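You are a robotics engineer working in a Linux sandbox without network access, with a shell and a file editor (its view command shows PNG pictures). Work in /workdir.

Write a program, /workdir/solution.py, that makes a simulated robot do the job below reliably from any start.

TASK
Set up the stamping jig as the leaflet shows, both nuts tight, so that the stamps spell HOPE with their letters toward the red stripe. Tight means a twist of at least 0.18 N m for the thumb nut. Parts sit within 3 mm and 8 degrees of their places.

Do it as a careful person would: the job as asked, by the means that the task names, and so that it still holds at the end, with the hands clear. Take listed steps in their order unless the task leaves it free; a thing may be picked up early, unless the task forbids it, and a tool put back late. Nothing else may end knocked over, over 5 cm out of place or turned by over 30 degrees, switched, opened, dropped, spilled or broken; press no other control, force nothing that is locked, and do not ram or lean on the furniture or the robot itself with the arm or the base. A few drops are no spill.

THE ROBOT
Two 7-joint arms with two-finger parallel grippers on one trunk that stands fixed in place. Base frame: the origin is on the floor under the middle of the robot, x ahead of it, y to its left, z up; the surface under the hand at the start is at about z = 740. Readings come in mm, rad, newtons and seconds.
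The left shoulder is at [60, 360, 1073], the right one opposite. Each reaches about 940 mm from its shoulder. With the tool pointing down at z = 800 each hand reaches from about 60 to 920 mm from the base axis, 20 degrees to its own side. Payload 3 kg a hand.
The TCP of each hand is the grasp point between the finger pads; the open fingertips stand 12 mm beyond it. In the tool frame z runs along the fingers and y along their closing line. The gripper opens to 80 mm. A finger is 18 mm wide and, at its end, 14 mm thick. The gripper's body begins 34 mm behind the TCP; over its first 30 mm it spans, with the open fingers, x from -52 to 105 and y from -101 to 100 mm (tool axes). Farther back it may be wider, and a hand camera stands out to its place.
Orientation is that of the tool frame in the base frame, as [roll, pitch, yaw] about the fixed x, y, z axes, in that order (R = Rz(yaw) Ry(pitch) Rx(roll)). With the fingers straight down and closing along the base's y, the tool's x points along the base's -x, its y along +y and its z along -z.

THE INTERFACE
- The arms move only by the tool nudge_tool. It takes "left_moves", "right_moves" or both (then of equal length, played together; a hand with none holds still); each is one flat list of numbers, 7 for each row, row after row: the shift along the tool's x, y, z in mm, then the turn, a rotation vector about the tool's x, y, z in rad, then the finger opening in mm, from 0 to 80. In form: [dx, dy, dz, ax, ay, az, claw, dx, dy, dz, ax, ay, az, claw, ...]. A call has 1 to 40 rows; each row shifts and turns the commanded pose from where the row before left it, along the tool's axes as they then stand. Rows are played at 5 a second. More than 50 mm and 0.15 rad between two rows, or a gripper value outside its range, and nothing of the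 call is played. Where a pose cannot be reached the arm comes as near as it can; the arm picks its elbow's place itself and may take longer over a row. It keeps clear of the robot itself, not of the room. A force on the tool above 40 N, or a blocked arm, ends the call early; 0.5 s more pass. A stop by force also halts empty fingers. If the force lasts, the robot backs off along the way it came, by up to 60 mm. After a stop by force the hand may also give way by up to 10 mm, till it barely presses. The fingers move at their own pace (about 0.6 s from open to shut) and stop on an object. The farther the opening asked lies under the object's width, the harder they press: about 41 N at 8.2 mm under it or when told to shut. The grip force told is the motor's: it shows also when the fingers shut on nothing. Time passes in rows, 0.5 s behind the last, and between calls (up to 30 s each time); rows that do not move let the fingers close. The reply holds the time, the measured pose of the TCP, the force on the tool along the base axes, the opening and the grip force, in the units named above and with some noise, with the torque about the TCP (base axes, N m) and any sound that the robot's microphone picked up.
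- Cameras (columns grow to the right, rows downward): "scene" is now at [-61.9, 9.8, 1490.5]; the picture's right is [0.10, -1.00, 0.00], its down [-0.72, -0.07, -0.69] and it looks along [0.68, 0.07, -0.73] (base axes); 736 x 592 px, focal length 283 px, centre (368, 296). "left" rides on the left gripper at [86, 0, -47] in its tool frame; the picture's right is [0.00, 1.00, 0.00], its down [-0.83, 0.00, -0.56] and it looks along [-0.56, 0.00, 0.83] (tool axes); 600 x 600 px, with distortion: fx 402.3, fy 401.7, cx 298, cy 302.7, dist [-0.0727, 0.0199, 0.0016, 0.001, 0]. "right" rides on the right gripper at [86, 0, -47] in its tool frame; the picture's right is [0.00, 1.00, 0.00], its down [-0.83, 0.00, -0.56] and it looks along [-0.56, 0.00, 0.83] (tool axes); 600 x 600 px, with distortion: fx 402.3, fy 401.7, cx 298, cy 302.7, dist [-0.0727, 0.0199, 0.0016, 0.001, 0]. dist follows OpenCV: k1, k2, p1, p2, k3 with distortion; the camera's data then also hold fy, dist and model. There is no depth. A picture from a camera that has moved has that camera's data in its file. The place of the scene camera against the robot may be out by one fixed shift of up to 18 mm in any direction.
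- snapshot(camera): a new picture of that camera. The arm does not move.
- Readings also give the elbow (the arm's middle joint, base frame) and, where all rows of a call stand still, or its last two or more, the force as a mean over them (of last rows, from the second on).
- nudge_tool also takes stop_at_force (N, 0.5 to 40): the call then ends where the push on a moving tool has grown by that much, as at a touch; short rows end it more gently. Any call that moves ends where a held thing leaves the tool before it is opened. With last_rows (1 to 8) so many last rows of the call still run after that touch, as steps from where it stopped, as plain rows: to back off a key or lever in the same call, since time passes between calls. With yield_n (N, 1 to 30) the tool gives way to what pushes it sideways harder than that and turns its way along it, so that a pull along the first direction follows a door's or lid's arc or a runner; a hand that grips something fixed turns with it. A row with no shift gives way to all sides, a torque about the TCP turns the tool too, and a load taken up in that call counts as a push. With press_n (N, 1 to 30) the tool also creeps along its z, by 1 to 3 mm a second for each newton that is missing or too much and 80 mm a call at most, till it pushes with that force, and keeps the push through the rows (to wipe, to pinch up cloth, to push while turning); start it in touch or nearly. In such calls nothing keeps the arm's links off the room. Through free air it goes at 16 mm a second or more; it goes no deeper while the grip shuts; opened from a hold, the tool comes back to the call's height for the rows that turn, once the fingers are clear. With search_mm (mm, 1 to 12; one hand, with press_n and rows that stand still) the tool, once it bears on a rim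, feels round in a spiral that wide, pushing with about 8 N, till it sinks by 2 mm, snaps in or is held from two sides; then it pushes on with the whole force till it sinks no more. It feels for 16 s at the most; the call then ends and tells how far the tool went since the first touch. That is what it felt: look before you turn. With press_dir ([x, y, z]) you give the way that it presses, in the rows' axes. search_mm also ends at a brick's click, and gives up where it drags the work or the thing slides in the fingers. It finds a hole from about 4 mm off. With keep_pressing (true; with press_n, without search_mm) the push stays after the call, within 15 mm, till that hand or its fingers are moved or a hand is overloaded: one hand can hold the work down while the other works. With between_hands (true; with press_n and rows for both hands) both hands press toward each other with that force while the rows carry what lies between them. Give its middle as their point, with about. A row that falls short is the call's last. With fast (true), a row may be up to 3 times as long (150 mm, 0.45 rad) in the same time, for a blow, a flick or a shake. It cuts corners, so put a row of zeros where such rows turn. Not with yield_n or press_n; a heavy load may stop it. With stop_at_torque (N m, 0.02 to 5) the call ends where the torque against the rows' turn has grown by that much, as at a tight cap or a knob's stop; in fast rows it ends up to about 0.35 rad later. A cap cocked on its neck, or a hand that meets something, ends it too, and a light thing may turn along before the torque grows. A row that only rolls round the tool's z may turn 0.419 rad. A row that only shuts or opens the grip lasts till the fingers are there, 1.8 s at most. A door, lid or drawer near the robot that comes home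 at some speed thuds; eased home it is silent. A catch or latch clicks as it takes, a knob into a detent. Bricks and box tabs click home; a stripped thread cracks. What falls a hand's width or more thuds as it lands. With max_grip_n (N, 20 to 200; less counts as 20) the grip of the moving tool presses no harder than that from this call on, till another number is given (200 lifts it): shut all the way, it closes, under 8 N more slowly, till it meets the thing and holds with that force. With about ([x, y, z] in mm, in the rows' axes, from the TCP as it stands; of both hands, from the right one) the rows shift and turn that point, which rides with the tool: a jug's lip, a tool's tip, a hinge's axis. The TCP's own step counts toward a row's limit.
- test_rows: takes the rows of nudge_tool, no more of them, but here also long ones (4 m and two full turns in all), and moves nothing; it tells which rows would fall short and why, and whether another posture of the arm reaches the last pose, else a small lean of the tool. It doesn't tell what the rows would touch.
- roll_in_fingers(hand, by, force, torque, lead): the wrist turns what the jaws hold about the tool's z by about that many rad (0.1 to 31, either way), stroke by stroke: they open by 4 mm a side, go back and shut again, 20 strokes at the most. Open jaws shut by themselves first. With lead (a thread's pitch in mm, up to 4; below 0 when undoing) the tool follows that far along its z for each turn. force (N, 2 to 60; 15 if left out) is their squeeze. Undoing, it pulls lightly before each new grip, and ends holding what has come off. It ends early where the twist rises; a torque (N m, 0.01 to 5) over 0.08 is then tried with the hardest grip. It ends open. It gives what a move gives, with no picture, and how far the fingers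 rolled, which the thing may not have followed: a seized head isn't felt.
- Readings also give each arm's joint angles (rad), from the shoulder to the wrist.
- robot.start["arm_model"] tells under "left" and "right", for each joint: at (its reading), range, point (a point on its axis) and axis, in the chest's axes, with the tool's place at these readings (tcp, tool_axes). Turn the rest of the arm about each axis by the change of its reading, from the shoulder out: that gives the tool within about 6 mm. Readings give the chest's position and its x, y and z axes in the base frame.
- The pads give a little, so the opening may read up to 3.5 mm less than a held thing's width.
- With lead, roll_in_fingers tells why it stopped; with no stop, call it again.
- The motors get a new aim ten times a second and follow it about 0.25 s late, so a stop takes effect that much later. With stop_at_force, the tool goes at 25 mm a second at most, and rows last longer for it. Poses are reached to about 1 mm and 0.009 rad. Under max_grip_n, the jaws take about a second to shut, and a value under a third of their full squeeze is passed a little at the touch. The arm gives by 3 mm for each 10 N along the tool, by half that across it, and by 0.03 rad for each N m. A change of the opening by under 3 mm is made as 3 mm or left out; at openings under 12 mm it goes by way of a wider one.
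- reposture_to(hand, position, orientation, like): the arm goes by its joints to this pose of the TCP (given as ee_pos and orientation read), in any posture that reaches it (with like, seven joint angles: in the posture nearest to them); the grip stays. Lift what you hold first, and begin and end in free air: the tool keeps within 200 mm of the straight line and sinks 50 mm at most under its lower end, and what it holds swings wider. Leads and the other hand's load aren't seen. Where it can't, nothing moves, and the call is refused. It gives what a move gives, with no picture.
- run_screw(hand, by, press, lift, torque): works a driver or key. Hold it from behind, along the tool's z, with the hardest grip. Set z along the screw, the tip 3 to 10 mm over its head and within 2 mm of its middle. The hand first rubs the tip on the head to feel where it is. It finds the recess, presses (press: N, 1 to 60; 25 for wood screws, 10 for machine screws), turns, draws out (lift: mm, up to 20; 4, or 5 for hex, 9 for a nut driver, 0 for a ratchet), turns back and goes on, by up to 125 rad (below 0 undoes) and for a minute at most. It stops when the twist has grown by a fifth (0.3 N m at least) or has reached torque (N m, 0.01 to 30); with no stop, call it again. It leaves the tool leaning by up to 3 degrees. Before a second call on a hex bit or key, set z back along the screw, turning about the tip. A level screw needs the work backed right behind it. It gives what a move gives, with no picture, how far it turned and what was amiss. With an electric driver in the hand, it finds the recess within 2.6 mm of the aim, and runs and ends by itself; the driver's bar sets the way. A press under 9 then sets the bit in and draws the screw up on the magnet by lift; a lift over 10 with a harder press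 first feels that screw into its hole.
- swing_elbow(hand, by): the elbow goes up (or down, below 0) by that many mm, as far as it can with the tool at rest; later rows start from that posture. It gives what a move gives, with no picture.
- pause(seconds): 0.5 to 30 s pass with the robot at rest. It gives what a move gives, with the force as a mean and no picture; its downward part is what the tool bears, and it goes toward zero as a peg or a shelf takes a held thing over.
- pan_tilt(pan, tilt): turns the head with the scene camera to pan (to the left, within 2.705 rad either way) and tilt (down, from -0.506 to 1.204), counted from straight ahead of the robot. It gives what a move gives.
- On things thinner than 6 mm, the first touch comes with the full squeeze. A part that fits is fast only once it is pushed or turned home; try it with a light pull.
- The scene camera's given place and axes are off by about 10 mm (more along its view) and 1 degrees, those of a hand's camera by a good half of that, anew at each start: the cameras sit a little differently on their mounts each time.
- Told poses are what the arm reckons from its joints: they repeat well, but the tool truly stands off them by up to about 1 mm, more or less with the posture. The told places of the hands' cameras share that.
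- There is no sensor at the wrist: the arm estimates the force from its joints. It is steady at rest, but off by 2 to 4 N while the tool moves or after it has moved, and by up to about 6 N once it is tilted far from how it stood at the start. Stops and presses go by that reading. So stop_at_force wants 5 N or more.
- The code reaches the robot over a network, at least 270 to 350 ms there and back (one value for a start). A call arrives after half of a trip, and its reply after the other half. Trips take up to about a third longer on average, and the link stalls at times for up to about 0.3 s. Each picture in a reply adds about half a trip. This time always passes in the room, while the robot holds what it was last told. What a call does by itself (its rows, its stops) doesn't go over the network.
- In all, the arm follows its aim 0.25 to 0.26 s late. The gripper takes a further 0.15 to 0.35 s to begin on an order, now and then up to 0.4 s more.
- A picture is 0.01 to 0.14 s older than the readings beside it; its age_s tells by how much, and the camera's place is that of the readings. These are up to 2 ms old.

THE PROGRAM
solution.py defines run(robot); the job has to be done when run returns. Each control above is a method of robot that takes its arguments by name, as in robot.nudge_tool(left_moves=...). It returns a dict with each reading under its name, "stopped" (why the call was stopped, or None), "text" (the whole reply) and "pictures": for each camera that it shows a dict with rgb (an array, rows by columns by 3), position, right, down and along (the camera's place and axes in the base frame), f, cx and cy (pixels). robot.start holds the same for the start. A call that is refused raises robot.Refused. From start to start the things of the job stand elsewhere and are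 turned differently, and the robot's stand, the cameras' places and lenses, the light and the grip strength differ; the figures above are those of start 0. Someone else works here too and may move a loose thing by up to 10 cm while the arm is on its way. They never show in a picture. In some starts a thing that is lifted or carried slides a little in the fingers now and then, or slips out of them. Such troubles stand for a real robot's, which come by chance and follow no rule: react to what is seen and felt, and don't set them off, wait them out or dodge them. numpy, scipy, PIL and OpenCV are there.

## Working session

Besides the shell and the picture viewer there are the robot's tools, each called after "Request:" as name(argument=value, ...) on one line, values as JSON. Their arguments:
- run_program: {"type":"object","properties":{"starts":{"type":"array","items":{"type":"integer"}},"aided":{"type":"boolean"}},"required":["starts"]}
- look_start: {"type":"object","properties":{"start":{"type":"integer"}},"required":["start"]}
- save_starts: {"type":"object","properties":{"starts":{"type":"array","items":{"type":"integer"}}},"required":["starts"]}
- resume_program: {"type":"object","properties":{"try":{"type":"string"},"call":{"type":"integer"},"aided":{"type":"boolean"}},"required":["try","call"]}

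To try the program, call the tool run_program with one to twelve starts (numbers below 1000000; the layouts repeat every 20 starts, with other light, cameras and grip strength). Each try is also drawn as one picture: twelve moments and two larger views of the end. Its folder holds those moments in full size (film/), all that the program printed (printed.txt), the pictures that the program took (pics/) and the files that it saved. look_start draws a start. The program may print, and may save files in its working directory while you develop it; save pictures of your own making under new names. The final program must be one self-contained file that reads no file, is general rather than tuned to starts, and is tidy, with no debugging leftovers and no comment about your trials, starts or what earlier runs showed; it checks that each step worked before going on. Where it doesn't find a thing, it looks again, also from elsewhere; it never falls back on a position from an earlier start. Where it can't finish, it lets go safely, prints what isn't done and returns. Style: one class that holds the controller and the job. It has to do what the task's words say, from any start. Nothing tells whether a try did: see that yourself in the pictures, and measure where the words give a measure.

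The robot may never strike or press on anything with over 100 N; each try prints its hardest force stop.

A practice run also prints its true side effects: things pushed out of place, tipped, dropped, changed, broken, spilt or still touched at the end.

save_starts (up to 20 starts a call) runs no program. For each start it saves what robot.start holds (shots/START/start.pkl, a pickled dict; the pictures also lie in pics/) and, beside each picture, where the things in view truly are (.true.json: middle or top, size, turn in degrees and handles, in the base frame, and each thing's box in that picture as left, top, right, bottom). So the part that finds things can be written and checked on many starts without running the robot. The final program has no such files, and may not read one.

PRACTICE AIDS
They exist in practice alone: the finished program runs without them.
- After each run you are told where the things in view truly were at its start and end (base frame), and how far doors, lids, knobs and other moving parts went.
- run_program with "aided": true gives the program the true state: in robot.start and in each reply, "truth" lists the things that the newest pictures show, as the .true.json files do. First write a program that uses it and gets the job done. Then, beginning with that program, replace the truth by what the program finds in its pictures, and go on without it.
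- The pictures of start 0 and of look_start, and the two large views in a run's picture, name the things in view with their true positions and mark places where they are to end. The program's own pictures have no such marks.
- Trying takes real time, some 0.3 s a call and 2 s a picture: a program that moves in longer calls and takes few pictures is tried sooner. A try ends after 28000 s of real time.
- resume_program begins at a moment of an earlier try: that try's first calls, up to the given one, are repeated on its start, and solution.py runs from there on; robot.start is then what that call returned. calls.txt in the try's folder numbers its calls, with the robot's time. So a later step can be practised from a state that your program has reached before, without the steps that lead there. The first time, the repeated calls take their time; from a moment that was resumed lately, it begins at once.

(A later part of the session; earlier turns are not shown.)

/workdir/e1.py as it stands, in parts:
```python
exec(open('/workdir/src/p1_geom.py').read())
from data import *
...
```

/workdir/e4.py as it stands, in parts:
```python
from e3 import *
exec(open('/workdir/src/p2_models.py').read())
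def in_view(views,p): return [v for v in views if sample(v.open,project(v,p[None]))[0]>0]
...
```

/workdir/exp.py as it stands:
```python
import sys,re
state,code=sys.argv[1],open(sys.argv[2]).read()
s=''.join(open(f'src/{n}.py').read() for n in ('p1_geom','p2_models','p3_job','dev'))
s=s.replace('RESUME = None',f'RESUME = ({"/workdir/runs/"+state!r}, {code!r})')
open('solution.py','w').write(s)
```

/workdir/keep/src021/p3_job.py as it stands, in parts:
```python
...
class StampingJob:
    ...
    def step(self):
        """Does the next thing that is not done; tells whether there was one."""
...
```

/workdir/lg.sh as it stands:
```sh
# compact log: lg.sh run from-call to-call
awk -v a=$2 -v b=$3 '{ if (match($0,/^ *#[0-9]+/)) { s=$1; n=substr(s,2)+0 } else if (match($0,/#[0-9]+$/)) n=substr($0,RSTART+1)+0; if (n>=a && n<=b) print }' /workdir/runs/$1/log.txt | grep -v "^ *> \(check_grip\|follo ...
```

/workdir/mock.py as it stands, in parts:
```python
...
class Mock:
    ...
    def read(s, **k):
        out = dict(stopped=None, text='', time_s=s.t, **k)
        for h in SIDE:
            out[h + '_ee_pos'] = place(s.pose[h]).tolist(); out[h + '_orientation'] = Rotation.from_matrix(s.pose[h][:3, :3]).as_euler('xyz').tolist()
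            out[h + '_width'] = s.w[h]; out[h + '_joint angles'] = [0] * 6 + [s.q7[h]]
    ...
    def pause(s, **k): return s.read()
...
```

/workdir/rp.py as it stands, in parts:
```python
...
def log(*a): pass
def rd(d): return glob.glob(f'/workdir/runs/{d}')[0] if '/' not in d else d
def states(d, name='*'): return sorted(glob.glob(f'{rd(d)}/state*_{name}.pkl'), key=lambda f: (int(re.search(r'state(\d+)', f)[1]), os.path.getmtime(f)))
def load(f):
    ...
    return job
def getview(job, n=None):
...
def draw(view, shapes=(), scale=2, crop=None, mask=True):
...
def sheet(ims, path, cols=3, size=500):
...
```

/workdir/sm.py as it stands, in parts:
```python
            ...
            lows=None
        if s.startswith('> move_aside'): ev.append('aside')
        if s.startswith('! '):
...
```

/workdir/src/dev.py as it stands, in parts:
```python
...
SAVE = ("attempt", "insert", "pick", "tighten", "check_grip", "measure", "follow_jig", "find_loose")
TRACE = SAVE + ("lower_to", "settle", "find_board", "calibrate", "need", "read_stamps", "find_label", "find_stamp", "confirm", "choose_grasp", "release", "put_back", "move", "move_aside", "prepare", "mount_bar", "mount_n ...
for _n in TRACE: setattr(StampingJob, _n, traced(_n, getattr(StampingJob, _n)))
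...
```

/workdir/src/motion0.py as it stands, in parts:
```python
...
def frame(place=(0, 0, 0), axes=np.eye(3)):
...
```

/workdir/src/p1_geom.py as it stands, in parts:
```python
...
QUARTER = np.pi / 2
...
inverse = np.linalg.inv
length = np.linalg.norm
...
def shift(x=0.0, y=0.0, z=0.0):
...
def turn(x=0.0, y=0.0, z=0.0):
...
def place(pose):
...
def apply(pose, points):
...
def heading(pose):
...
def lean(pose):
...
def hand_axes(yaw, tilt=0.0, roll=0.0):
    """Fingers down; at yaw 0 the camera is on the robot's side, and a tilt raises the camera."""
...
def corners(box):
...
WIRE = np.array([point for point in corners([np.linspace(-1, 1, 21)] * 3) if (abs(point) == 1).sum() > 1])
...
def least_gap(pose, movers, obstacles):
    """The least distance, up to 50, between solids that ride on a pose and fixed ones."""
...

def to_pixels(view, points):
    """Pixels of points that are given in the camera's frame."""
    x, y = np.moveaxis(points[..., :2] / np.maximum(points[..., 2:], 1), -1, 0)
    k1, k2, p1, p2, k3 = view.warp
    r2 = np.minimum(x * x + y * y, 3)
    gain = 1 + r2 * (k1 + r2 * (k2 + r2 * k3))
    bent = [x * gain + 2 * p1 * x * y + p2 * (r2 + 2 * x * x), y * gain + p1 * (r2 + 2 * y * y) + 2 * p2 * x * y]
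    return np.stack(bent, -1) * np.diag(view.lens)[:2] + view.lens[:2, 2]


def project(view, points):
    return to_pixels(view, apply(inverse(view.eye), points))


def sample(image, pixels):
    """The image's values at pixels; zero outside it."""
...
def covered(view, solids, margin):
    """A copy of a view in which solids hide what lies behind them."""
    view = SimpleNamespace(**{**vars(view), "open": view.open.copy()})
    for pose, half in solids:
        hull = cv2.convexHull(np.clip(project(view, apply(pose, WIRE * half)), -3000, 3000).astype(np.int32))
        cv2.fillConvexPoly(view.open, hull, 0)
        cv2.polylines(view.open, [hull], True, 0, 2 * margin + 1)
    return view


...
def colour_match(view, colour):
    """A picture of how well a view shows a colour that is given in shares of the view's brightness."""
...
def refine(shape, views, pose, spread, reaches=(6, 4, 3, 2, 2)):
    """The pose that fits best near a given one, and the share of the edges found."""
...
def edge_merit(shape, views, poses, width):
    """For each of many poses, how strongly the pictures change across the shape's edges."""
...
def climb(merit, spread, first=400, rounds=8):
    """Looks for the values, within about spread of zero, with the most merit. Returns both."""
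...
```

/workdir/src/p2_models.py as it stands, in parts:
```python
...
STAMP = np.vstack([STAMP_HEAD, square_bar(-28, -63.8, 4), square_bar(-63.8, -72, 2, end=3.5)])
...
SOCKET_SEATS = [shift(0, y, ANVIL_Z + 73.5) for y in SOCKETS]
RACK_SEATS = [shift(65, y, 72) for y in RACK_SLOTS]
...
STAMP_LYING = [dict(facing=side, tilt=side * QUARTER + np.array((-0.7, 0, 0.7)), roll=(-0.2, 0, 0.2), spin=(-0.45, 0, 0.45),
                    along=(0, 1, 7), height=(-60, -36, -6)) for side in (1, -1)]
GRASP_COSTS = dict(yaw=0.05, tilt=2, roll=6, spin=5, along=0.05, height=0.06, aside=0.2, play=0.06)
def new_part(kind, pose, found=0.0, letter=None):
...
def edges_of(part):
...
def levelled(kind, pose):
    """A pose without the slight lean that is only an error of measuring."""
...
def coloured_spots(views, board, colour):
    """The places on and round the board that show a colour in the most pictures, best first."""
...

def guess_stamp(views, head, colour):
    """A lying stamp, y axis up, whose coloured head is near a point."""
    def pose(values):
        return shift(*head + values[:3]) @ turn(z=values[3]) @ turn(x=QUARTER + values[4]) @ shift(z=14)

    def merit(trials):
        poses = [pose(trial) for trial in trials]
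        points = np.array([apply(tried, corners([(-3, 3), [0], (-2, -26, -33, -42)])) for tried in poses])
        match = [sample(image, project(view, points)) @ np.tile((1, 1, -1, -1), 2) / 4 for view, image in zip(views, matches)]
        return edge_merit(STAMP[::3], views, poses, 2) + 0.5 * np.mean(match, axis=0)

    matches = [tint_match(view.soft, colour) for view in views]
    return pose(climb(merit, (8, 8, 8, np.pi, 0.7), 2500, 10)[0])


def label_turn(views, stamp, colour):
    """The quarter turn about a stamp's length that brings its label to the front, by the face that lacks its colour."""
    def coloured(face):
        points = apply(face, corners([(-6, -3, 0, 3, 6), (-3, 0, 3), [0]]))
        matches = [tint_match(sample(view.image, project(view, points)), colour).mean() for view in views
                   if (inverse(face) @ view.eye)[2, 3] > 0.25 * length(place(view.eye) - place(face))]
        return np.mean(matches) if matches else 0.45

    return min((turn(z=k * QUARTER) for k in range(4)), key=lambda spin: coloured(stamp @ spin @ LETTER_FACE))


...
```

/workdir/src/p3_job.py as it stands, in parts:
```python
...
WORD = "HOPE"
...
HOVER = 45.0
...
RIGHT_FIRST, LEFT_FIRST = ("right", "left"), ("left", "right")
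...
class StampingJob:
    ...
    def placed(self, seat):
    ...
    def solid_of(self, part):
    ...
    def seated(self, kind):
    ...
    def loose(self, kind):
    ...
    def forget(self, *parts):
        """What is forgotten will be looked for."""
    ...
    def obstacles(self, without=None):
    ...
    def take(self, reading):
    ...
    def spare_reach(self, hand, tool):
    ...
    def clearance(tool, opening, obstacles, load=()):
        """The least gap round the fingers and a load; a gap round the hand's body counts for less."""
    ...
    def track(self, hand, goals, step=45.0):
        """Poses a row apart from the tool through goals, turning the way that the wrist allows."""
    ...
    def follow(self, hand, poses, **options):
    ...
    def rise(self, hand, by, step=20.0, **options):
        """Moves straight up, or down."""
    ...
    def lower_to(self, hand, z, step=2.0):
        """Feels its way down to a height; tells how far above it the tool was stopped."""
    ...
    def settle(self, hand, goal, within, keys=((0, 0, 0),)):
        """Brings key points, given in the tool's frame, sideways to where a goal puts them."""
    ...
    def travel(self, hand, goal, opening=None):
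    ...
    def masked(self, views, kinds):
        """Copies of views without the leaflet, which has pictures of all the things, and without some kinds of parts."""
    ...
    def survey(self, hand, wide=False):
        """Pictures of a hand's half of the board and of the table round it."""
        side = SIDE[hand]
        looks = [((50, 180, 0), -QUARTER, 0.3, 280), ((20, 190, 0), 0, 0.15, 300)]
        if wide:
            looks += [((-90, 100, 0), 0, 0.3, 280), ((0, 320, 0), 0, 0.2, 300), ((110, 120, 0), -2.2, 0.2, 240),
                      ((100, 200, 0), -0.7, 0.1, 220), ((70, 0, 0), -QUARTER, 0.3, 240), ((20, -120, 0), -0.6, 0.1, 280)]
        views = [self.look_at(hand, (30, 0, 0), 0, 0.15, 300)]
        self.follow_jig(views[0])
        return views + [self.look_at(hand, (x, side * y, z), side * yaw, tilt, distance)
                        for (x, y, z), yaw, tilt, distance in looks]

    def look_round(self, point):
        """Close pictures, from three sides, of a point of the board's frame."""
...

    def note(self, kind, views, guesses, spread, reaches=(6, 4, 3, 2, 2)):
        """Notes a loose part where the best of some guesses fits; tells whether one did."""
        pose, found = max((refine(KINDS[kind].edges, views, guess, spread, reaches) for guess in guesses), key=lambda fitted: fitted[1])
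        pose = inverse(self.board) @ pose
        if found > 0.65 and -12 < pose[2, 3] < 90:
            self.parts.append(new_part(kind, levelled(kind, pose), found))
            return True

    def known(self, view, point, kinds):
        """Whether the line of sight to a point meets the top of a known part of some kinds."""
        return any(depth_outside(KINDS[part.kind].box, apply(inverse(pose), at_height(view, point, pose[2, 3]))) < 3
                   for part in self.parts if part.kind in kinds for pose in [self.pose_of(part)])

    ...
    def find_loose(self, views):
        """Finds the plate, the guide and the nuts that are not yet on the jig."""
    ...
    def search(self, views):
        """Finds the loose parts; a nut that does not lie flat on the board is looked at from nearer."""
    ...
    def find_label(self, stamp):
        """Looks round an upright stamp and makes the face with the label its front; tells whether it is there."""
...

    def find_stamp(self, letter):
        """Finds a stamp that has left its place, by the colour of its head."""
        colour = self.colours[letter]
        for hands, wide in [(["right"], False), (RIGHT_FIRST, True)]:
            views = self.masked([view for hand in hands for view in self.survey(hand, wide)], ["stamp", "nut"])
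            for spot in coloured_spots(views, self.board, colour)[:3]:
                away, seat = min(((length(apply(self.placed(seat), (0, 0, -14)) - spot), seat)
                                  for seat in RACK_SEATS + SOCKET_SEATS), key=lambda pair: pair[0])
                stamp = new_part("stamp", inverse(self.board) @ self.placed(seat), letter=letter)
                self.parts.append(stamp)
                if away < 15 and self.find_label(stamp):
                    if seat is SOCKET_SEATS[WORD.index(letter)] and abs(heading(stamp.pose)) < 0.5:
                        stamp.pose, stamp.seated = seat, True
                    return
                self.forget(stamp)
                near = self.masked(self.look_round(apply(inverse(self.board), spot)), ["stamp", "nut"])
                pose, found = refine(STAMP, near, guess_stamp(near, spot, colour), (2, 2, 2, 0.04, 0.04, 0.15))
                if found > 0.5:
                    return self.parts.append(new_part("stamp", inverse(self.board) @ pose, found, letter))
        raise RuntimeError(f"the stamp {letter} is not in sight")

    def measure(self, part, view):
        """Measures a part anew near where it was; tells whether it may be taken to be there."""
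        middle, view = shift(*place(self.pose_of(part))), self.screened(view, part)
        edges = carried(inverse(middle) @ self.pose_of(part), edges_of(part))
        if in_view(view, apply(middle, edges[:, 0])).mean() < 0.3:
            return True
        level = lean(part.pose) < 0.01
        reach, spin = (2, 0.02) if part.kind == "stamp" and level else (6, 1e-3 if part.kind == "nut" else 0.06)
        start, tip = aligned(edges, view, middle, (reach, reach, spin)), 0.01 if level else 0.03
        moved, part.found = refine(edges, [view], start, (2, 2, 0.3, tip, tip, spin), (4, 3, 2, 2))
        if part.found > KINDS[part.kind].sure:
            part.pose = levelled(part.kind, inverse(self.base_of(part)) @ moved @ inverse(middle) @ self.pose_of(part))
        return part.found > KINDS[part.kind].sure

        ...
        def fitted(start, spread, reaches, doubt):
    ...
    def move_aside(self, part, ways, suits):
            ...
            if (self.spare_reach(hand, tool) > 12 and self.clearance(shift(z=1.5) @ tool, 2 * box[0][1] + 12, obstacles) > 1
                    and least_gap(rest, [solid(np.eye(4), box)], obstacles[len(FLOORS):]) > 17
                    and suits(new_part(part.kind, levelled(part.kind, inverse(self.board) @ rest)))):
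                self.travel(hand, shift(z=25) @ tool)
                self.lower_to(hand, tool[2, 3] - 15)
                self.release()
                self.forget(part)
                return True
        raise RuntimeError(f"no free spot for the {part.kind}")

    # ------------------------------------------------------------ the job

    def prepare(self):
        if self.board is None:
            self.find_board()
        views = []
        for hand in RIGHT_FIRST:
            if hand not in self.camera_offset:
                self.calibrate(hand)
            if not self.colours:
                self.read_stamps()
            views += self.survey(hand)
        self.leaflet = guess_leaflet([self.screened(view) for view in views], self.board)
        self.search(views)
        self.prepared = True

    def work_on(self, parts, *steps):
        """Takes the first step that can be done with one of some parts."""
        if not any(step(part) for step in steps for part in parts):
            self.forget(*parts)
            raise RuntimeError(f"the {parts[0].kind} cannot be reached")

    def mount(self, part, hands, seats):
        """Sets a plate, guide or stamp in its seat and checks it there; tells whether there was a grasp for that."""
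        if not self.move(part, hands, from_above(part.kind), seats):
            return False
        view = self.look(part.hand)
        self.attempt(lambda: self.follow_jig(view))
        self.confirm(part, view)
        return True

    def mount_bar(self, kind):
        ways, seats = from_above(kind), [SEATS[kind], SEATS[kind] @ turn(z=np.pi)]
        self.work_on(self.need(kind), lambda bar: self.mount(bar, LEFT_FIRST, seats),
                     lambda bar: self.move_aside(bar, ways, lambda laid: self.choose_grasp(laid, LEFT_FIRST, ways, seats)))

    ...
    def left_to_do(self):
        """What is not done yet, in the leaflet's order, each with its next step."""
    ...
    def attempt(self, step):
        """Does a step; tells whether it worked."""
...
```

View /workdir/v/a.png

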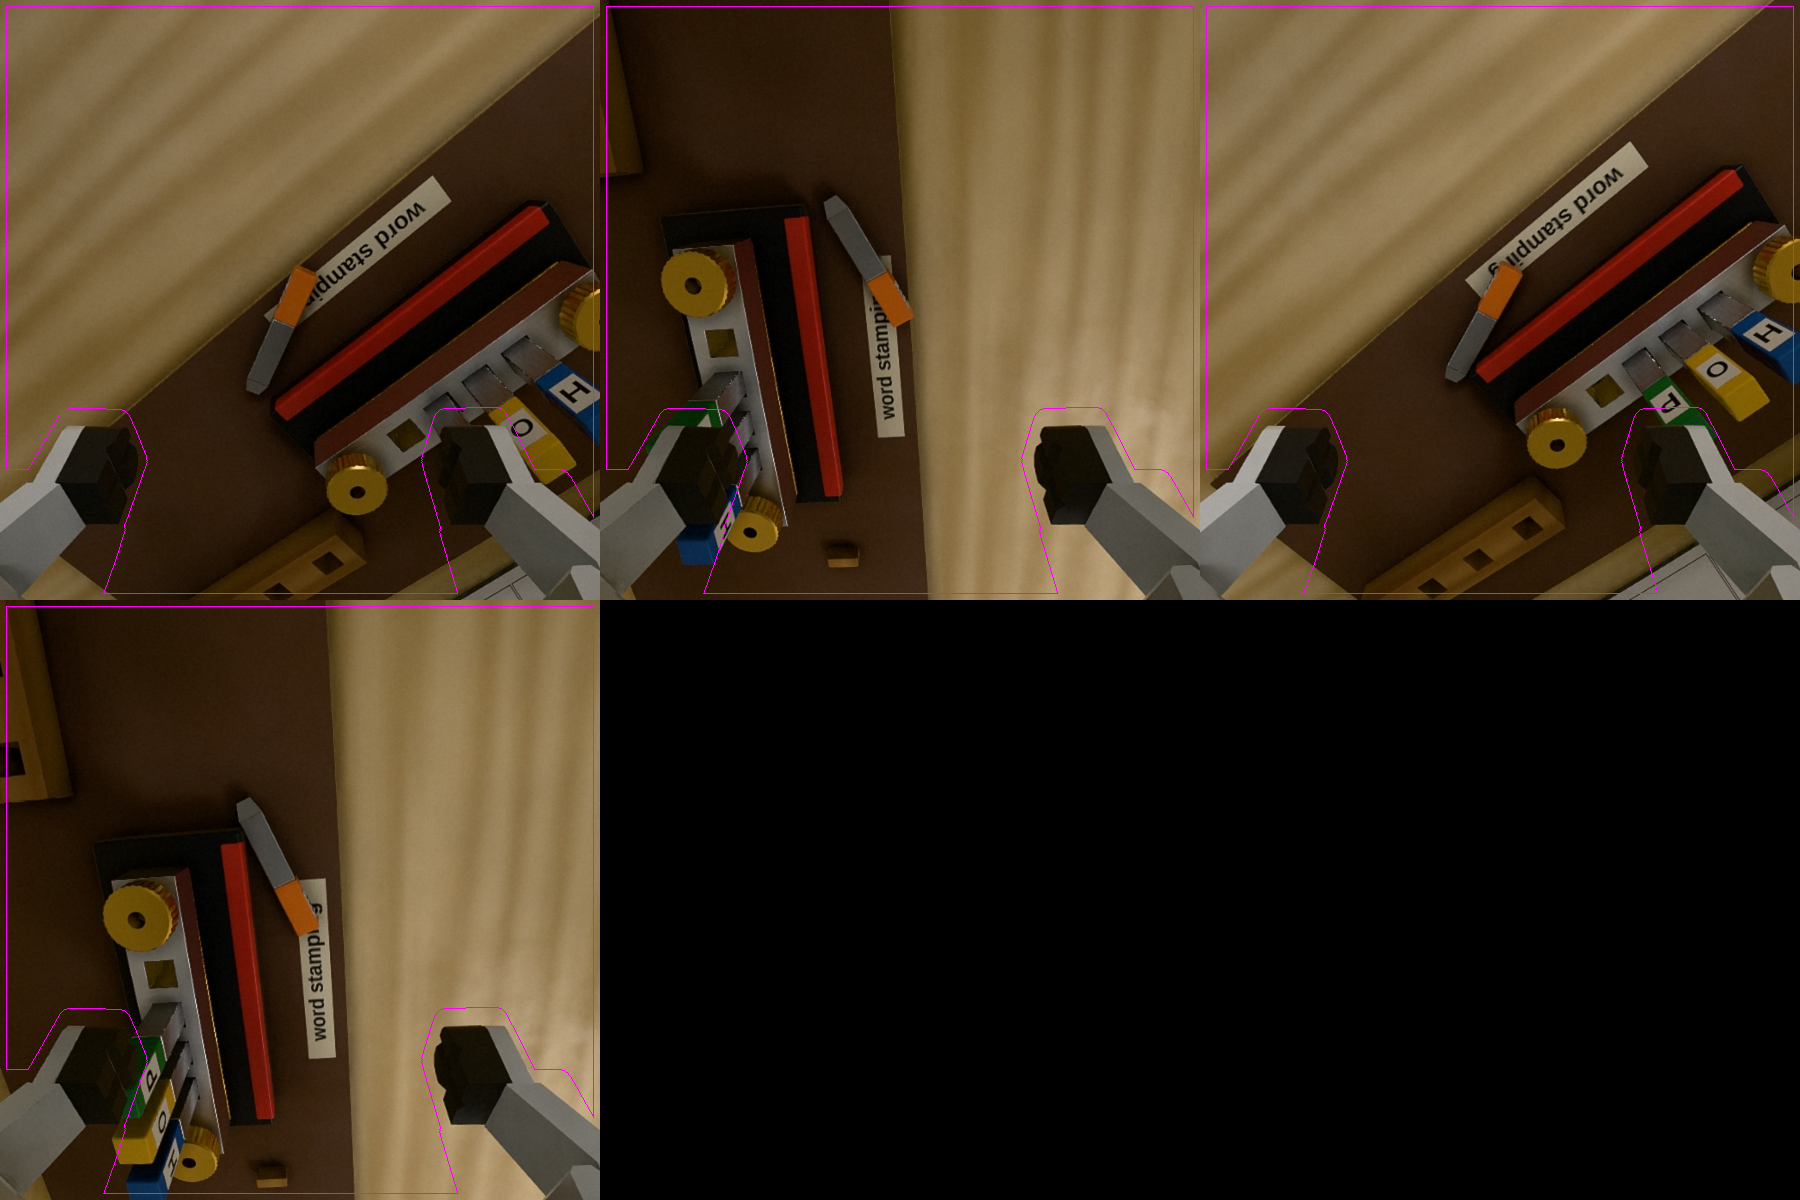

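```bash
cd /workdir && export OMP_NUM_THREADS=1 OPENBLAS_NUM_THREADS=1 && cat > t27.py <<'E'
from rp import *
job=load([f for f in states('023_start41','attempt') if 'state340_' in f][-1]); col=job.colours['E']; print(job.colours)
vs=job.masked([getview(job,n) for n in (342,344,346)],['stamp','nut'])
print(apply(inverse(job.board),coloured_spots(vs,job.board,col)[:5]))
near=job.masked([getview(job,n) for n in (348,350,352)],['stamp','nut'])
print(apply(inverse(job.board),coloured_spots(near,job.board,col)[:5]))
ims=[draw(v,[],1) for v in vs]+[cv2.cvtColor((255*colour_match(v,col)).astype(np.uint8),cv2.COLOR_GRAY2BGR) for v in vs]+[draw(v,[],1) for v in near]
sheet(ims,'v/a.png',3,450)
E
python t27.py
```

```text
{'O': array([0.69, 0.5 , 0.02], dtype=float32), 'E': array([0.68, 0.32, 0.02], dtype=float32), 'H': array([0.04, 0.22, 0.4 ], dtype=float32), 'P': array([0.08, 0.4 , 0.14], dtype=float32)}
[[ -52.  -48.    9.]
 [ -68.  -28.   81.]
 [ -68.  -84.   81.]
 [  56. -180.   21.]]
[[-56. -44.  15.]]
```

View /workdir/v/a.png

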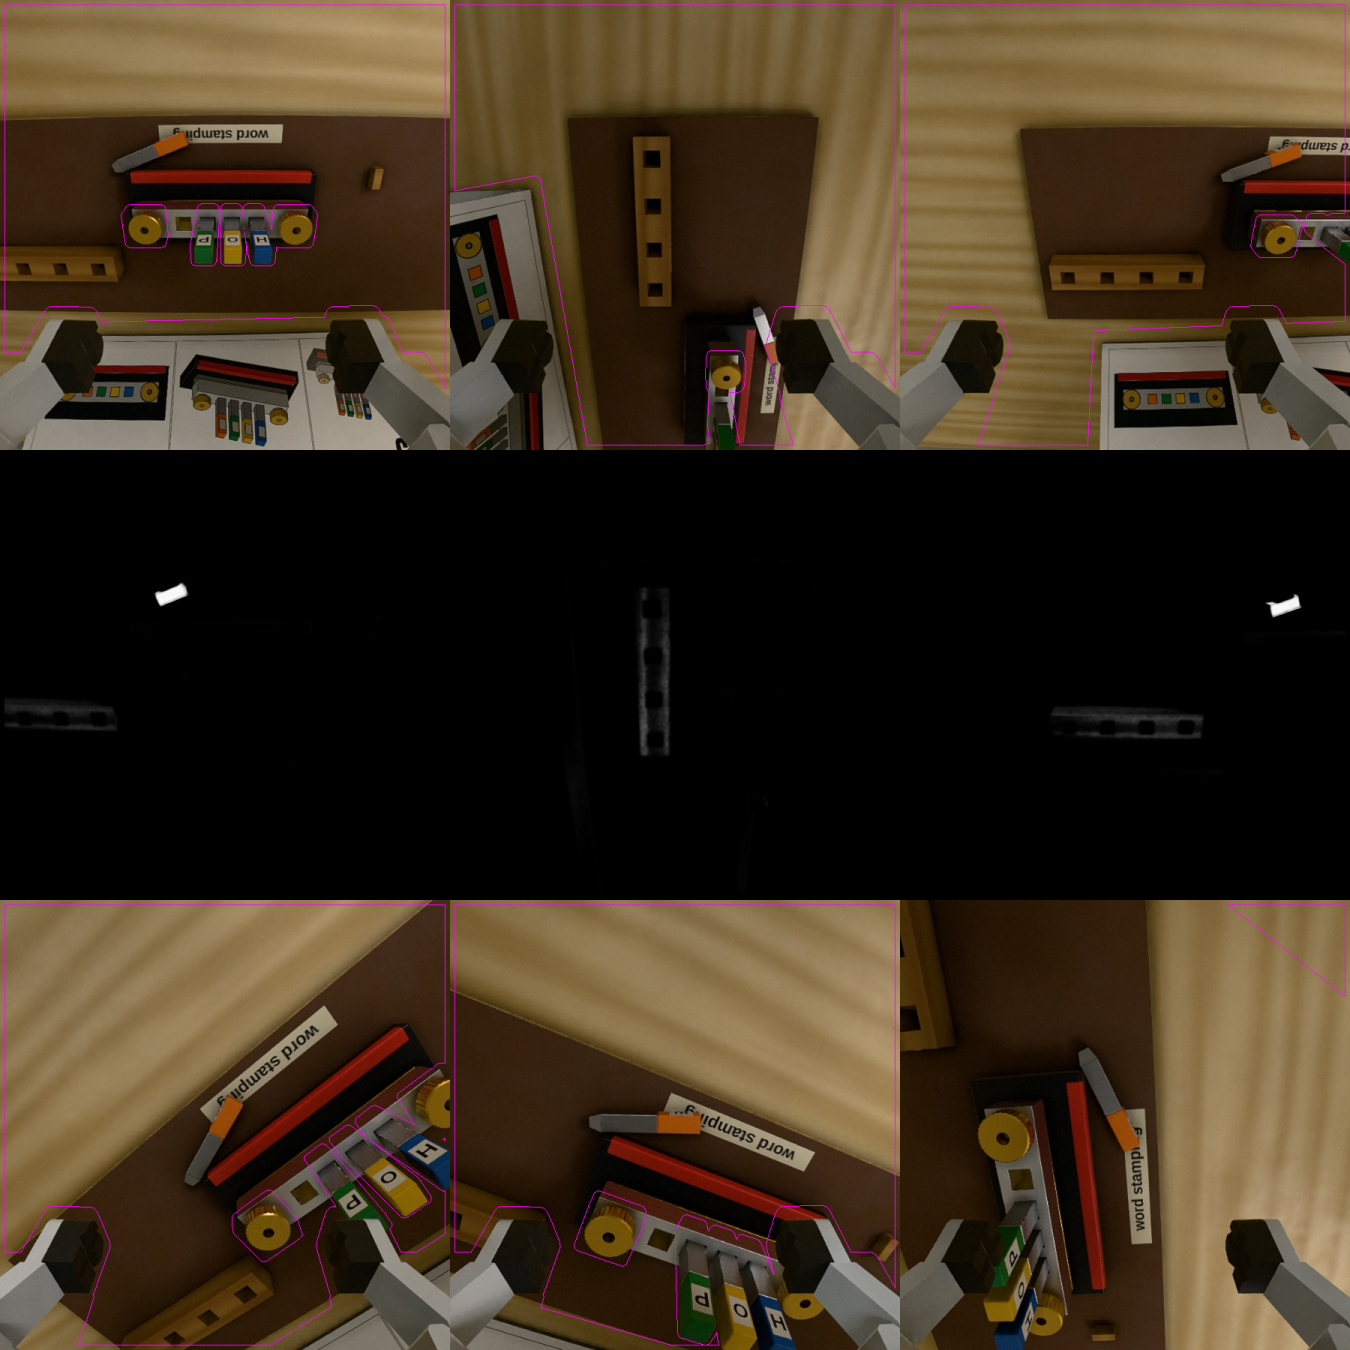

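```bash
cd /workdir && export OMP_NUM_THREADS=1 OPENBLAS_NUM_THREADS=1 && cat > ed.py <<'E'
P1,P2,P3='/workdir/src/p1_geom.py','/workdir/src/p2_models.py','/workdir/src/p3_job.py'
def sub(path, old, new):
    s=open(path).read(); assert s.count(old)==1,(path,old,s.count(old)); open(path,'w').write(s.replace(old,new))
def between(path, a, b, new):
    s=open(path).read(); assert s.count(a)==1,(a,s.count(a)); i=s.index(a); j=s.index(b,i+1); open(path,'w').write(s[:i]+new+s[j:])
E
python - <<'E'
from ed import *
between(P1,'def to_pixels','def project','''def to_pixels(view, points):
    """Pixels of points that are given in the camera's frame."""
    flat = points[..., :2] / np.maximum(points[..., 2:], 1)
    x, y = np.moveaxis(np.clip(flat, -1.2, 1.2), -1, 0)
    k1, k2, p1, p2, k3 = view.warp
    r2 = x * x + y * y
    gain = r2 * (k1 + r2 * (k2 + r2 * k3))
    bend = [x * gain + 2 * p1 * x * y + p2 * (r2 + 2 * x * x), y * gain + p1 * (r2 + 2 * y * y) + 2 * p2 * x * y]
    return (flat + np.stack(bend, -1)) * np.diag(view.lens)[:2] + view.lens[:2, 2]


''')
between(P1,'        hull = cv2.convexHull','    return view\n','''        points = apply(inverse(view.eye) @ pose, WIRE * half)
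        if (points[:, 2] > 10).any():
            hull = cv2.convexHull(to_pixels(view, points[points[:, 2] > 10]).astype(np.int32))
            cv2.fillConvexPoly(view.open, hull, 0)
            cv2.polylines(view.open, [hull], True, 0, 2 * margin + 1)
''')
between(P2,'def guess_stamp','def label_turn','''def guess_stamps(views, head, colour):
    """Lying stamps, y axis up and pointing all ways, whose coloured head is near a point; the three best."""
    def pose(values, yaw):
        return shift(*head + values[:3]) @ turn(z=yaw + values[3]) @ turn(x=QUARTER + values[4]) @ shift(z=14)

    def merit(trials, yaw):
        poses = [pose(trial, yaw) for trial in trials]
        points = np.array([apply(tried, corners([(-3, 3), [0], (-2, -26, -33, -42)])) for tried in poses])
        match = [sample(image, project(view, points)) @ np.tile((1, 1, -1, -1), 2) / 4 for view, image in zip(views, matches)]
        return edge_merit(STAMP[::3], views, poses, 2) + 0.5 * np.mean(match, axis=0)

    matches = [colour_match(view, colour) for view in views]
    found = {yaw: climb(lambda trials: merit(trials, yaw), (7, 7, 9, 0.45, 0.8), 500, 6) for yaw in np.arange(8) * np.pi / 4}
    return [pose(found[yaw][0], yaw) for yaw in sorted(found, key=lambda yaw: -found[yaw][1])[:3]]


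''')
E
cat > t28.py <<'E'
from rp import *
from multiprocessing import Pool
import time
def cases(pat):
    out=[]
    for d in sorted(sum([glob.glob(f'/workdir/runs/{p}*') for p in pat],[])):
        L=open(d+'/log.txt').read()
        for m in re.finditer(r'> find_stamp\((\w)\) #(\d+)',L): out.append((d,m[1],int(m[2])))
    return out
def work(c):
    d,letter,n=c; cv2.setNumThreads(1)
    f=[f for f in states(d,'attempt') if f'state{n}_' in f]
    if not f: return
    job=load(f[-1]); ns=sorted(int(re.search(r'view(\d+)',x)[1]) for x in glob.glob(d+'/view*.pkl')); ns=[k for k in ns if k>n][:6]
    vs=job.masked([getview(job,k) for k in ns],['stamp','nut']); col=job.colours[letter]; name=dict(H='blue',O='yellow',P='green',E='orange')[letter]
    t=[t for v in vs for t in v.truth if name in t['name'] and 'stamp' in t['name']]
    if not t or t[0]['tilt']<20 or len(vs)<6: return
    t=t[0]; t0=time.time()
    s0=coloured_spots(vs[:3],job.board,col)[0]; near=vs[3:]; s1=coloured_spots(near,job.board,col)[0]
    R=[refine(STAMP,near,g,(2,2,2,.04,.04,.15)) for g in guess_stamps(near,s1,col)]
    p,fo=max(R,key=lambda r:r[1]); head=apply(p,(0,0,-14))
    print(d[-11:],n,letter,'true',apply(inverse(job.board),t['centre']).round(),t['tilt'],'spot errs',(s0-head).round(),(s1-head).round(),np.array([r[1] for r in R]),'err',(apply(p,(0,0,-36))-t['centre']).round(1),f'lean{np.degrees(lean(p)):.0f} roll{np.degrees(np.arcsin(p[2,0])):.0f} {time.time()-t0:.0f}s',flush=True)
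if __name__=='__main__': Pool(2).map(work,cases(sys.argv[1:]),1)
E
python t28.py 022_start35 023_start41
```

```text
022_start35 238 O true [ -12. -121.    7.] 90 spot errs [ 2. -1.  4.] [ 6. -1.  4.] [0.91 0.91 0.91] err [-0.   1.1 -1.4] lean89 roll-0 8s
022_start35 262 O true [  29. -158.    7.] 90 spot errs [-2. -1.  3.] [-2. -5.  3.] [0.93 0.93 0.44] err [-0.6  0.4 -0.3] lean90 roll-2 8s
022_start35 275 O true [  29. -158.    7.] 90 spot errs [2. 2. 3.] [-2. -6.  3.] [0.93 0.93 0.41] err [-0.6  0.4 -0.8] lean89 roll-2 8s
022_start35 287 O true [  29. -158.    7.] 90 spot errs [-2. -2.  3.] [-2. -6.  3.] [0.93 0.93 0.5 ] err [-0.6  0.5 -0.2] lean90 roll-2 8s
022_start35 311 O true [  29. -158.    7.] 90 spot errs [-2. -2.  3.] [-2. -6.  3.] [0.93 0.93 0.45] err [-0.5  0.5 -0.2] lean90 roll-2 7s
022_start35 299 O true [  29. -158.    7.] 90 spot errs [-2. -1.  3.] [-2. -5.  3.] [0.93 0.93 0.49] err [-0.6  0.3 -0.7] lean90 roll-2 7s
022_start35 335 O true [  29. -158.    7.] 90 spot errs [-2. -2.  3.] [-2. -6.  3.] [0.93 0.93 0.42] err [-0.6  0.5 -0.7] lean90 roll-2 7s
022_start35 323 O true [  29. -158.    7.] 90 spot errs [2. 3. 3.] [-2. -5.  3.] [0.93 0.93 0.51] err [-0.6  0.4 -0.4] lean90 roll-2 7s
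022_start35 347 O true [  29. -158.    7.] 90 spot errs [-2. -1.  3.] [-2. -5.  3.] [0.93 0.93 0.38] err [-0.4  0.3 -0.6] lean90 roll-2 8s
022_start35 359 O true [  29. -158.    7.] 90 spot errs [-2. -1.  3.] [-2. -5.  3.] [0.93 0.93 0.51] err [-0.6  0.4 -0.6] lean90 roll-2 8s
022_start35 371 O true [  29. -158.    7.] 90 spot errs [-2. -1.  3.] [-2. -5.  3.] [0.93 0.93 0.58] err [-0.6  0.3 -0.7] lean90 roll-2 8s
023_start41 304 E true [-61. -54.   6.] 90 spot errs [ 2. -2.  0.] [ 2. -2.  0.] [0.86 0.88 0.37] err [0.2 0.4 2. ] lean88 roll-2 7s
023_start41 326 E true [-48. -64.   6.] 90 spot errs [ 4. -5.  2.] [0. 3. 2.] [0.89 0.89 0.63] err [-0.5  0.2  0.9] lean90 roll0 7s
023_start41 340 E true [-48. -64.   6.] 90 spot errs [ 4. -5.  2.] [0. 3. 2.] [0.87 0.87 0.63] err [-0.3  0.3  0.7] lean90 roll-1 7s
023_start41 361 E true [-48. -64.   6.] 90 spot errs [ 0. -1.  8.] [0. 3. 2.] [0.88 0.87 0.63] err [-0.3  0.3  0.7] lean90 roll-1 7s
023_start41 383 E true [-48. -64.   6.] 90 spot errs [ 0. -1.  7.] [0. 3. 1.] [0.88 0.89 0.45] err [-0.3  0.3  1.2] lean90 roll-0 7s
023_start41 464 E true [-48. -64.   6.] 90 spot errs [ 0. -1.  7.] [0. 3. 1.] [0.9  0.9  0.45] err [-0.5  0.3  1.2] lean89 roll-0 8s
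023_start41 532 E true [-48. -64.   6.] 90 spot errs [ 4. -5.  2.] [ 4. -5. -4.] [0.87 0.87 0.64] err [-0.1  0.2  0.5] lean90 roll-2 7s
023_start41 612 E true [-48. -64.   6.] 90 spot errs [ 4. -5.  3.] [-0.  3.  3.] [0.86 0.86 0.62] err [ 0.   0.3 -0. ] lean89 roll-1 7s
023_start41 544 E true [-48. -64.   6.] 90 spot errs [ 4. -5.  3.] [ 4. -5. -3.] [0.87 0.87 0.63] err [0.1 0.1 0.2] lean90 roll-2 8s
```

```bash
cd /workdir && export OMP_NUM_THREADS=1 OPENBLAS_NUM_THREADS=1 && python - <<'E'
from ed import *
sub(P2,'along=(0, 1, 7), height=(-60, -36, -6))','along=(0, 1, 5), height=(-58, -36, -12))')
between(P3,'    def note(self','    def known','''    def note(self, kind, views, guesses, spread, reaches=(6, 4, 3, 2, 2), letter=None):
        """Notes a loose part where the best of some guesses fits; tells whether one did."""
        fits = [refine(edges_of(new_part(kind, guess)), views, guess, spread, reaches) for guess in guesses]
        pose, found = max(fits, key=lambda fitted: fitted[1])
        pose = inverse(self.board) @ pose
        if found > 0.65 and -12 < pose[2, 3] < 100:
            self.parts.append(new_part(kind, levelled(kind, pose), found, letter))
            return True

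''')
between(P3,'    def find_stamp','    def measure','''    def find_standing_stamp(self, letter, spot):
        """Looks whether a stamp stands in the slot or socket under a spot of its colour."""
        for seat in RACK_SEATS + SOCKET_SEATS:
            if length(apply(self.placed(seat), (0, 0, -14)) - spot) < 13:
                stamp = new_part("stamp", inverse(self.board) @ self.placed(seat), letter=letter)
                self.parts.append(stamp)
                if self.find_label(stamp):
                    if seat is SOCKET_SEATS[WORD.index(letter)] and abs(heading(stamp.pose)) < 0.5:
                        stamp.pose, stamp.seated = seat, True
                    return True
                self.forget(stamp)

    def find_lying_stamp(self, letter, spot):
        """Looks whether a stamp lies near a spot of its colour."""
        views = self.masked(self.look_round(apply(inverse(self.board), spot)), ["stamp", "nut"])
        return any(self.note("stamp", views, guess_stamps(views, head, self.colours[letter]), (2, 2, 2, 0.04, 0.04, 0.15), letter=letter)
                   for head in coloured_spots(views, self.board, self.colours[letter])[:2])

    def find_stamp(self, letter):
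        """Finds a stamp that has left its place, by the colour of its head."""
        for hands, wide in [(["right"], False), (RIGHT_FIRST, True)]:
            views = self.masked([view for hand in hands for view in self.survey(hand, wide)], ["stamp", "nut"])
            for spot in coloured_spots(views, self.board, self.colours[letter])[:3]:
                if self.find_standing_stamp(letter, spot) or self.find_lying_stamp(letter, spot):
                    return
        raise RuntimeError(f"the stamp {letter} is not in sight")

''')
sub(P3,'''        raise RuntimeError(f"no free spot for the {part.kind}")
''','''        raise RuntimeError(f"no free spot for the {part.kind}")

    def plan_drag(self, part):
        """A hand, the pose of its shut fingertips on a part, and a free way from there to more room; or None."""
        (middle, half), obstacles = self.solid_of(part), self.obstacles(part)
        along, shares = middle[:3, half.argmax()], np.linspace(0, 1, 6)
        top = shift(*place(middle) + (0, 0, min(half / (abs(middle[2, :3]) + 1e-6))))
        overs = [top @ hand_axes(np.arctan2(along[1], along[0]) + side) @ shift(z=-12) for side in (0, np.pi)]

        def ease(way):
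            return min(5, max(self.clearance(shift(*way) @ over, 45, obstacles) for over in overs)) - length(way) / 20

        ways = [apply(turn(z=angle), (far, 0, 0)) for angle in np.arange(16) * np.pi / 8 for far in (25, 45, 70)]
        touches = sorted(product((0, 0.5, -0.5), (0, 0.3, -0.3, 0.6), np.arange(16) * np.pi / 8), key=lambda c: length(c[:2]))
        for way in sorted(ways, key=ease, reverse=True):
            gaps = [least_gap(shift(*share * way[:2], 3), [(middle, half)], obstacles) for share in shares]
            if min(gaps) > min(gaps[0], 1.5) - 0.5:
                for (off, tilt, yaw), hand in product(touches, RIGHT_FIRST):
                    tool = shift(*off * (half.max() - 13) * along) @ top @ hand_axes(yaw, tilt) @ shift(-9 * np.sign(tilt), 0, -12)
                    if all(self.spare_reach(hand, pose) > 8 and self.clearance(pose, 0, obstacles) > 1
                           for pose in [shift(z=HOVER) @ tool] + [shift(*share * way) @ tool for share in shares]):
                        return hand, tool, way

    def drag(self, part):
        """Drags a part that no grasp can reach to where there is more room; tells whether there was a way for that."""
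        plan = self.plan_drag(part)
        if plan:
            hand, tool, way = plan
            self.travel(hand, shift(z=HOVER) @ tool, 0.0)
            self.settle(hand, shift(z=15) @ tool, 1.0)
            self.lower_to(hand, tool[2, 3] - 6)
            self.rise(hand, -2)
            self.follow(hand, self.track(hand, [shift(*way) @ self.tool[hand]], 4.0), stop_at_force=20)
            self.rise(hand, HOVER)
            self.forget(part)
        return plan is not None
''')
sub(P3,'''        """Takes the first step that can be done with one of some parts."""
        if not any(step(part) for step in steps for part in parts):''','''        """Takes the first step that can be done with one of some parts; the last resort is to drag one."""
        if not any(step(part) for step in (*steps, self.drag) for part in parts):''')
sub('src/dev.py','"move", "move_aside",','"move", "move_aside", "drag", "plan_drag",')
sub('sm.py',"        if s.startswith('> move_aside'): ev.append('aside')","        if s.startswith('< move_aside True'): ev.append('aside')\n        if s.startswith('< drag True'): ev.append('drag')")
E
cat > t29.py <<'E'
from rp import *
import time
for d,n in (('023_start43',81),('023_start41',340),('022_start35',275)):
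    job=load([f for f in states(d,'attempt') if f'state{n}_' in f][-1 if d[-2:]=='35' else 0]) if 0 else None
    f=[f for f in states(d,'attempt') if f'state{n}_' in f]; job=load(f[-1])
    ns=sorted(int(re.search(r'view(\d+)',x)[1]) for x in glob.glob(rd(d)+'/view*.pkl')); ns=[k for k in ns if k>n][:6]
    vs=[getview(job,k) for k in ns]
    if d[-2:]=='43': job.find_loose(vs); part=job.loose('guide')[0]
    else:
        L='E' if d[-2:]=='41' else 'O'; near=job.masked(vs[3:],['stamp','nut']); job.note('stamp',near,guess_stamps(near,coloured_spots(near,job.board,job.colours[L])[0],job.colours[L]),(2,2,2,.04,.04,.15),letter=L); part=job.parts[-1]
    t0=time.time(); h,tool,way=job.plan_drag(part); print(d,place(part.pose),h,place(inverse(job.board)@tool),np.degrees([heading(tool),lean(tool)]),way,time.time()-t0)
E
python t29.py
cat > e1.txt <<'E'
job.camera = vars(job).get("camera") or vars(job).pop("mount")
job.take(job.robot.pause(seconds=0.5))
for _ in range(3):
    if job.seated("guide"): break
    job.attempt(job.left_to_do()[0][1])
E
ls runs/023_start43/state81*; python exp.py 023_start43/state81_attempt.pkl e1.txt
```

```text
023_start43 [118.88 131.55  20.61] left [118.88 131.55  32.61] [-0.  0.] [-31.82  31.82   0.  ] 0.1248927116394043
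023_start41 [-61.12 -30.07   6.98] right [-48.02 -63.6   25.11] [-0.  0.] [ -0. -70.   0.] 0.13938617706298828
022_start35 [  44.88 -126.11    5.4 ] right [  23.4  -146.7    20.56] [112.5   17.19] [-23.1   -9.57   0.  ] 0.23351168632507324
runs/023_start43/state81_attempt.pkl
runs/023_start43/state81_find_loose.pkl
```

Request:
resume_program(try="023_start43", call=81, aided=true)

```text
start 43: the program ran to its end; ended at 348 s after 65 calls; force stops 0; side effects: none; picture: runs/024_start43/film.png
truly, at the start (base frame, mm): brass name plate middle [612.0, 240.0, 760.0], turned -90.0 degrees; stamp guide middle [682.0, 240.0, 759.0], turned -90.0 degrees; blue letter stamp middle [702.0, -155.0, 785.0], turned -90.0 degrees; yellow letter stamp middle [702.0, -75.0, 785.0], turned -90.0 degrees; green letter stamp middle [702.0, -195.0, 785.0], turned -90.0 degrees; orange letter stamp middle [702.0, -115.0, 785.0], turned -90.0 degrees; thumb nut middle [560.0, 175.0, 756.0], turned -107.0 degrees; thumb nut middle [595.0, -137.0, 756.0], turned -144.0 degrees; stamping jig middle [637.0, 50.0, 777.0], turned -90.0 degrees; brown job board middle [667.0, 50.0, 755.0], turned -90.0 degrees
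truly, at the end (base frame, mm): brass name plate middle [637.0, 49.0, 778.0], turned -90.0 degrees; stamp guide middle [637.0, 49.0, 788.0], turned -90.0 degrees; blue letter stamp middle [702.0, -155.0, 785.0], turned -90.0 degrees; yellow letter stamp middle [702.0, -75.0, 785.0], turned -90.0 degrees; green letter stamp middle [702.0, -195.0, 785.0], turned -90.0 degrees; orange letter stamp middle [702.0, -115.0, 785.0], turned -90.0 degrees; thumb nut middle [560.0, 175.0, 756.0], turned -107.0 degrees; thumb nut middle [595.0, -137.0, 756.0], turned -144.0 degrees; stamping jig middle [637.0, 50.0, 777.0], turned -90.0 degrees; brown job board middle [667.0, 50.0, 755.0], turned -90.0 degrees; stamping jig leaflet middle [914.0, 103.0, 873.0], turned -90.0 degrees; pendant box middle [522.0, -560.0, 749.0], turned -86.0 degrees; teal mailer left inner wall middle [432.0, -586.0, 741.0], turned to -0.0 degrees (shut 90.0, open 0.0); teal mailer left wall top middle [432.0, -615.0, 741.0], turned to -0.0 degrees (shut 90.0, open 0.0); wax tin middle [612.0, -560.0, 748.0], turned -90.0 degrees; teal mailer left outer wall middle [432.0, -645.0, 741.0], turned to -0.0 degrees (shut 90.0, open 0.0)
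truly, parts that move: teal mailer left inner wall turns from 90 (shut) to 0 (open) degrees: -0 at the start, -0 to -0 on the way, -0 at the end; teal mailer left wall top turns from 90 (shut) to 0 (open) degrees: -0 at the start, -0 to -0 on the way, -0 at the end; teal mailer left outer wall turns from 90 (shut) to 0 (open) degrees: -0 at the start, -0 to -0 on the way, -0 at the end; teal mailer left front ear turns from 90 (shut) to 0 (open) degrees: -0 at the start, -0 to -0 on the way, -0 at the end; teal mailer left back ear turns from 90 (shut) to 0 (open) degrees: 0 at the start, 0 to 0 on the way, 0 at the end; teal mailer left lid wing turns from 90 (shut) to 0 (open) degrees: 0 at the start, 0 to 0 on the way, 0 at the end
```

```bash
cd /workdir && CALLS=1 sh lg.sh 024_start43 93 150 | cut -c1-170 | head -44
```

```text
 #93 r r15 p[687.8,-142.7,945.4] F[-2.1,-0.2,-0.7] w80.0/0.0 
 #95 r r15 p[605.2,-141.2,959.9] F[-1.1,0.5,-0.1] w80.0/0.1 
 > find_loose((view85,view87,view89,view92,view94,view96)) #96
 < find_loose guide<[119. 131.5 20.2] yaw175.5>1.00 nut<[-77.3 125. 14.1]>0.85 nut<[ -42.4 -187.1 14.2]>0.91 
 < need (guide<[119. 131.5 20.2] yaw175.5>) 
 < choose_grasp 
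 > move_aside(guide<[119. 131.5 20.2] yaw175.5>,(.,.),.) #96
 < choose_grasp 
 < move_aside False 
 > drag(guide<[119. 131.5 20.2] yaw175.5>) #96
 > plan_drag(guide<[119. 131.5 20.2] yaw175.5>) #96
 < plan_drag (left,<[755.7 182.1 780.5]>,[-31.82 31.82 0. ]) 
 #97 r r12 p[419.3,-399.7,1034.3] F[0.0,0.7,-0.4] w80.0/0.0 
 #98 l r16 p[756.7,182.4,827.5] F[-0.7,0.2,0.2] w80.0/0.0 
 #99 l r3 p[756.7,182.6,827.7] F[-0.9,0.2,0.5] w0.0/20.7 
 #100 l r4 p[755.9,181.8,795.2] F[-0.3,-0.4,0.8] w0.0/21.1 
 #101 l r11 saf p[756.1,181.8,781.5] F[0.6,-0.4,1.5] w0.0/20.5 row 11 TOUCH
 #102 l r4 saf p[756.1,181.6,781.6] F[0.7,-0.3,1.1] w0.0/20.8 row 3 TOUCH
 < lower_to 7.09 
 #103 l r1 p[756.3,181.6,781.4] F[-0.6,0.1,4.8] w0.0/21.0 
 #104 l r13 {'stop_at_force': 20} p[724.3,212.3,781.3] F[1.2,-2.6,4.6] w0.0/21.6 
 #105 l r3 p[723.7,213.6,824.6] F[-0.4,-0.1,-0.7] w0.0/21.0 
 < drag True 
 > mount_bar(guide) #105
 #106 l r11 p[615.5,50.1,961.4] F[0.1,-0.1,0.3] w0.0/21.4 
 #107 l r3 p[615.6,50.2,961.3] F[0.1,-0.3,0.4] w79.6/0.0 
 < follow_jig <[636.8 50.1 748.3]> found 0.90 
 #109 l r15 p[686.3,244.8,946.6] F[-0.7,0.3,2.1] w79.6/0.1 
 #111 l r15 p[604.2,242.1,961.0] F[0.8,0.7,-0.8] w79.6/0.0 
 #113 l r10 p[419.3,400.3,1032.6] F[0.7,0.1,1.4] w79.6/0.1 
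 #114 r r15 p[614.9,49.5,958.3] F[-0.9,0.6,-0.1] w80.0/0.0 
 < follow_jig <[637. 50. 748.3]> found 0.91 
 #116 r r15 p[686.5,-144.3,946.1] F[-0.1,1.5,0.2] w80.0/0.2 
 #118 r r15 p[606.0,-140.4,960.4] F[0.2,-1.4,-1.5] w80.0/0.1 
 > find_loose((view108,view110,view112,view115,view117,view119)) #119
 < find_loose guide<[ 91.6 158.1 20.3] yaw167.3>1.00 nut<[-77.2 125. 14.1]>0.86 nut<[ -42.3 -187. 14.3]>0.91 
 < need (guide<[ 91.6 158.1 20.3] yaw167.3>) 
 < choose_grasp plan[l <[ 0. 1.4 -2.1] yaw90.0 lean10.0> o40 m11.3] 
 > pick(guide<[ 91.6 158.1 20.3] yaw167.3>,plan[l <[ 0. 1.4 -2.1] yaw90.0 lean10.0> o40 m11.3]) #119
 #120 r r12 p[420.5,-401.2,1032.4] F[-0.1,-0.8,0.2] w80.0/0.1 
 #121 l r21 p[727.2,208.4,810.7] F[1.0,0.8,1.2] w79.6/0.0 
 #122 l r3 p[727.1,208.3,811.0] F[0.8,0.8,1.3] w39.5/0.1 
 < measure True 1.00 guide<[ 91.7 158. 20.2] yaw167.2> ERR[ 0.4 0.6 -0.5] tilt0 yaw-103.0 
 #124 l r3 p[728.2,207.8,785.9] F[-1.0,0.9,0.6] w39.5/0.1 
```

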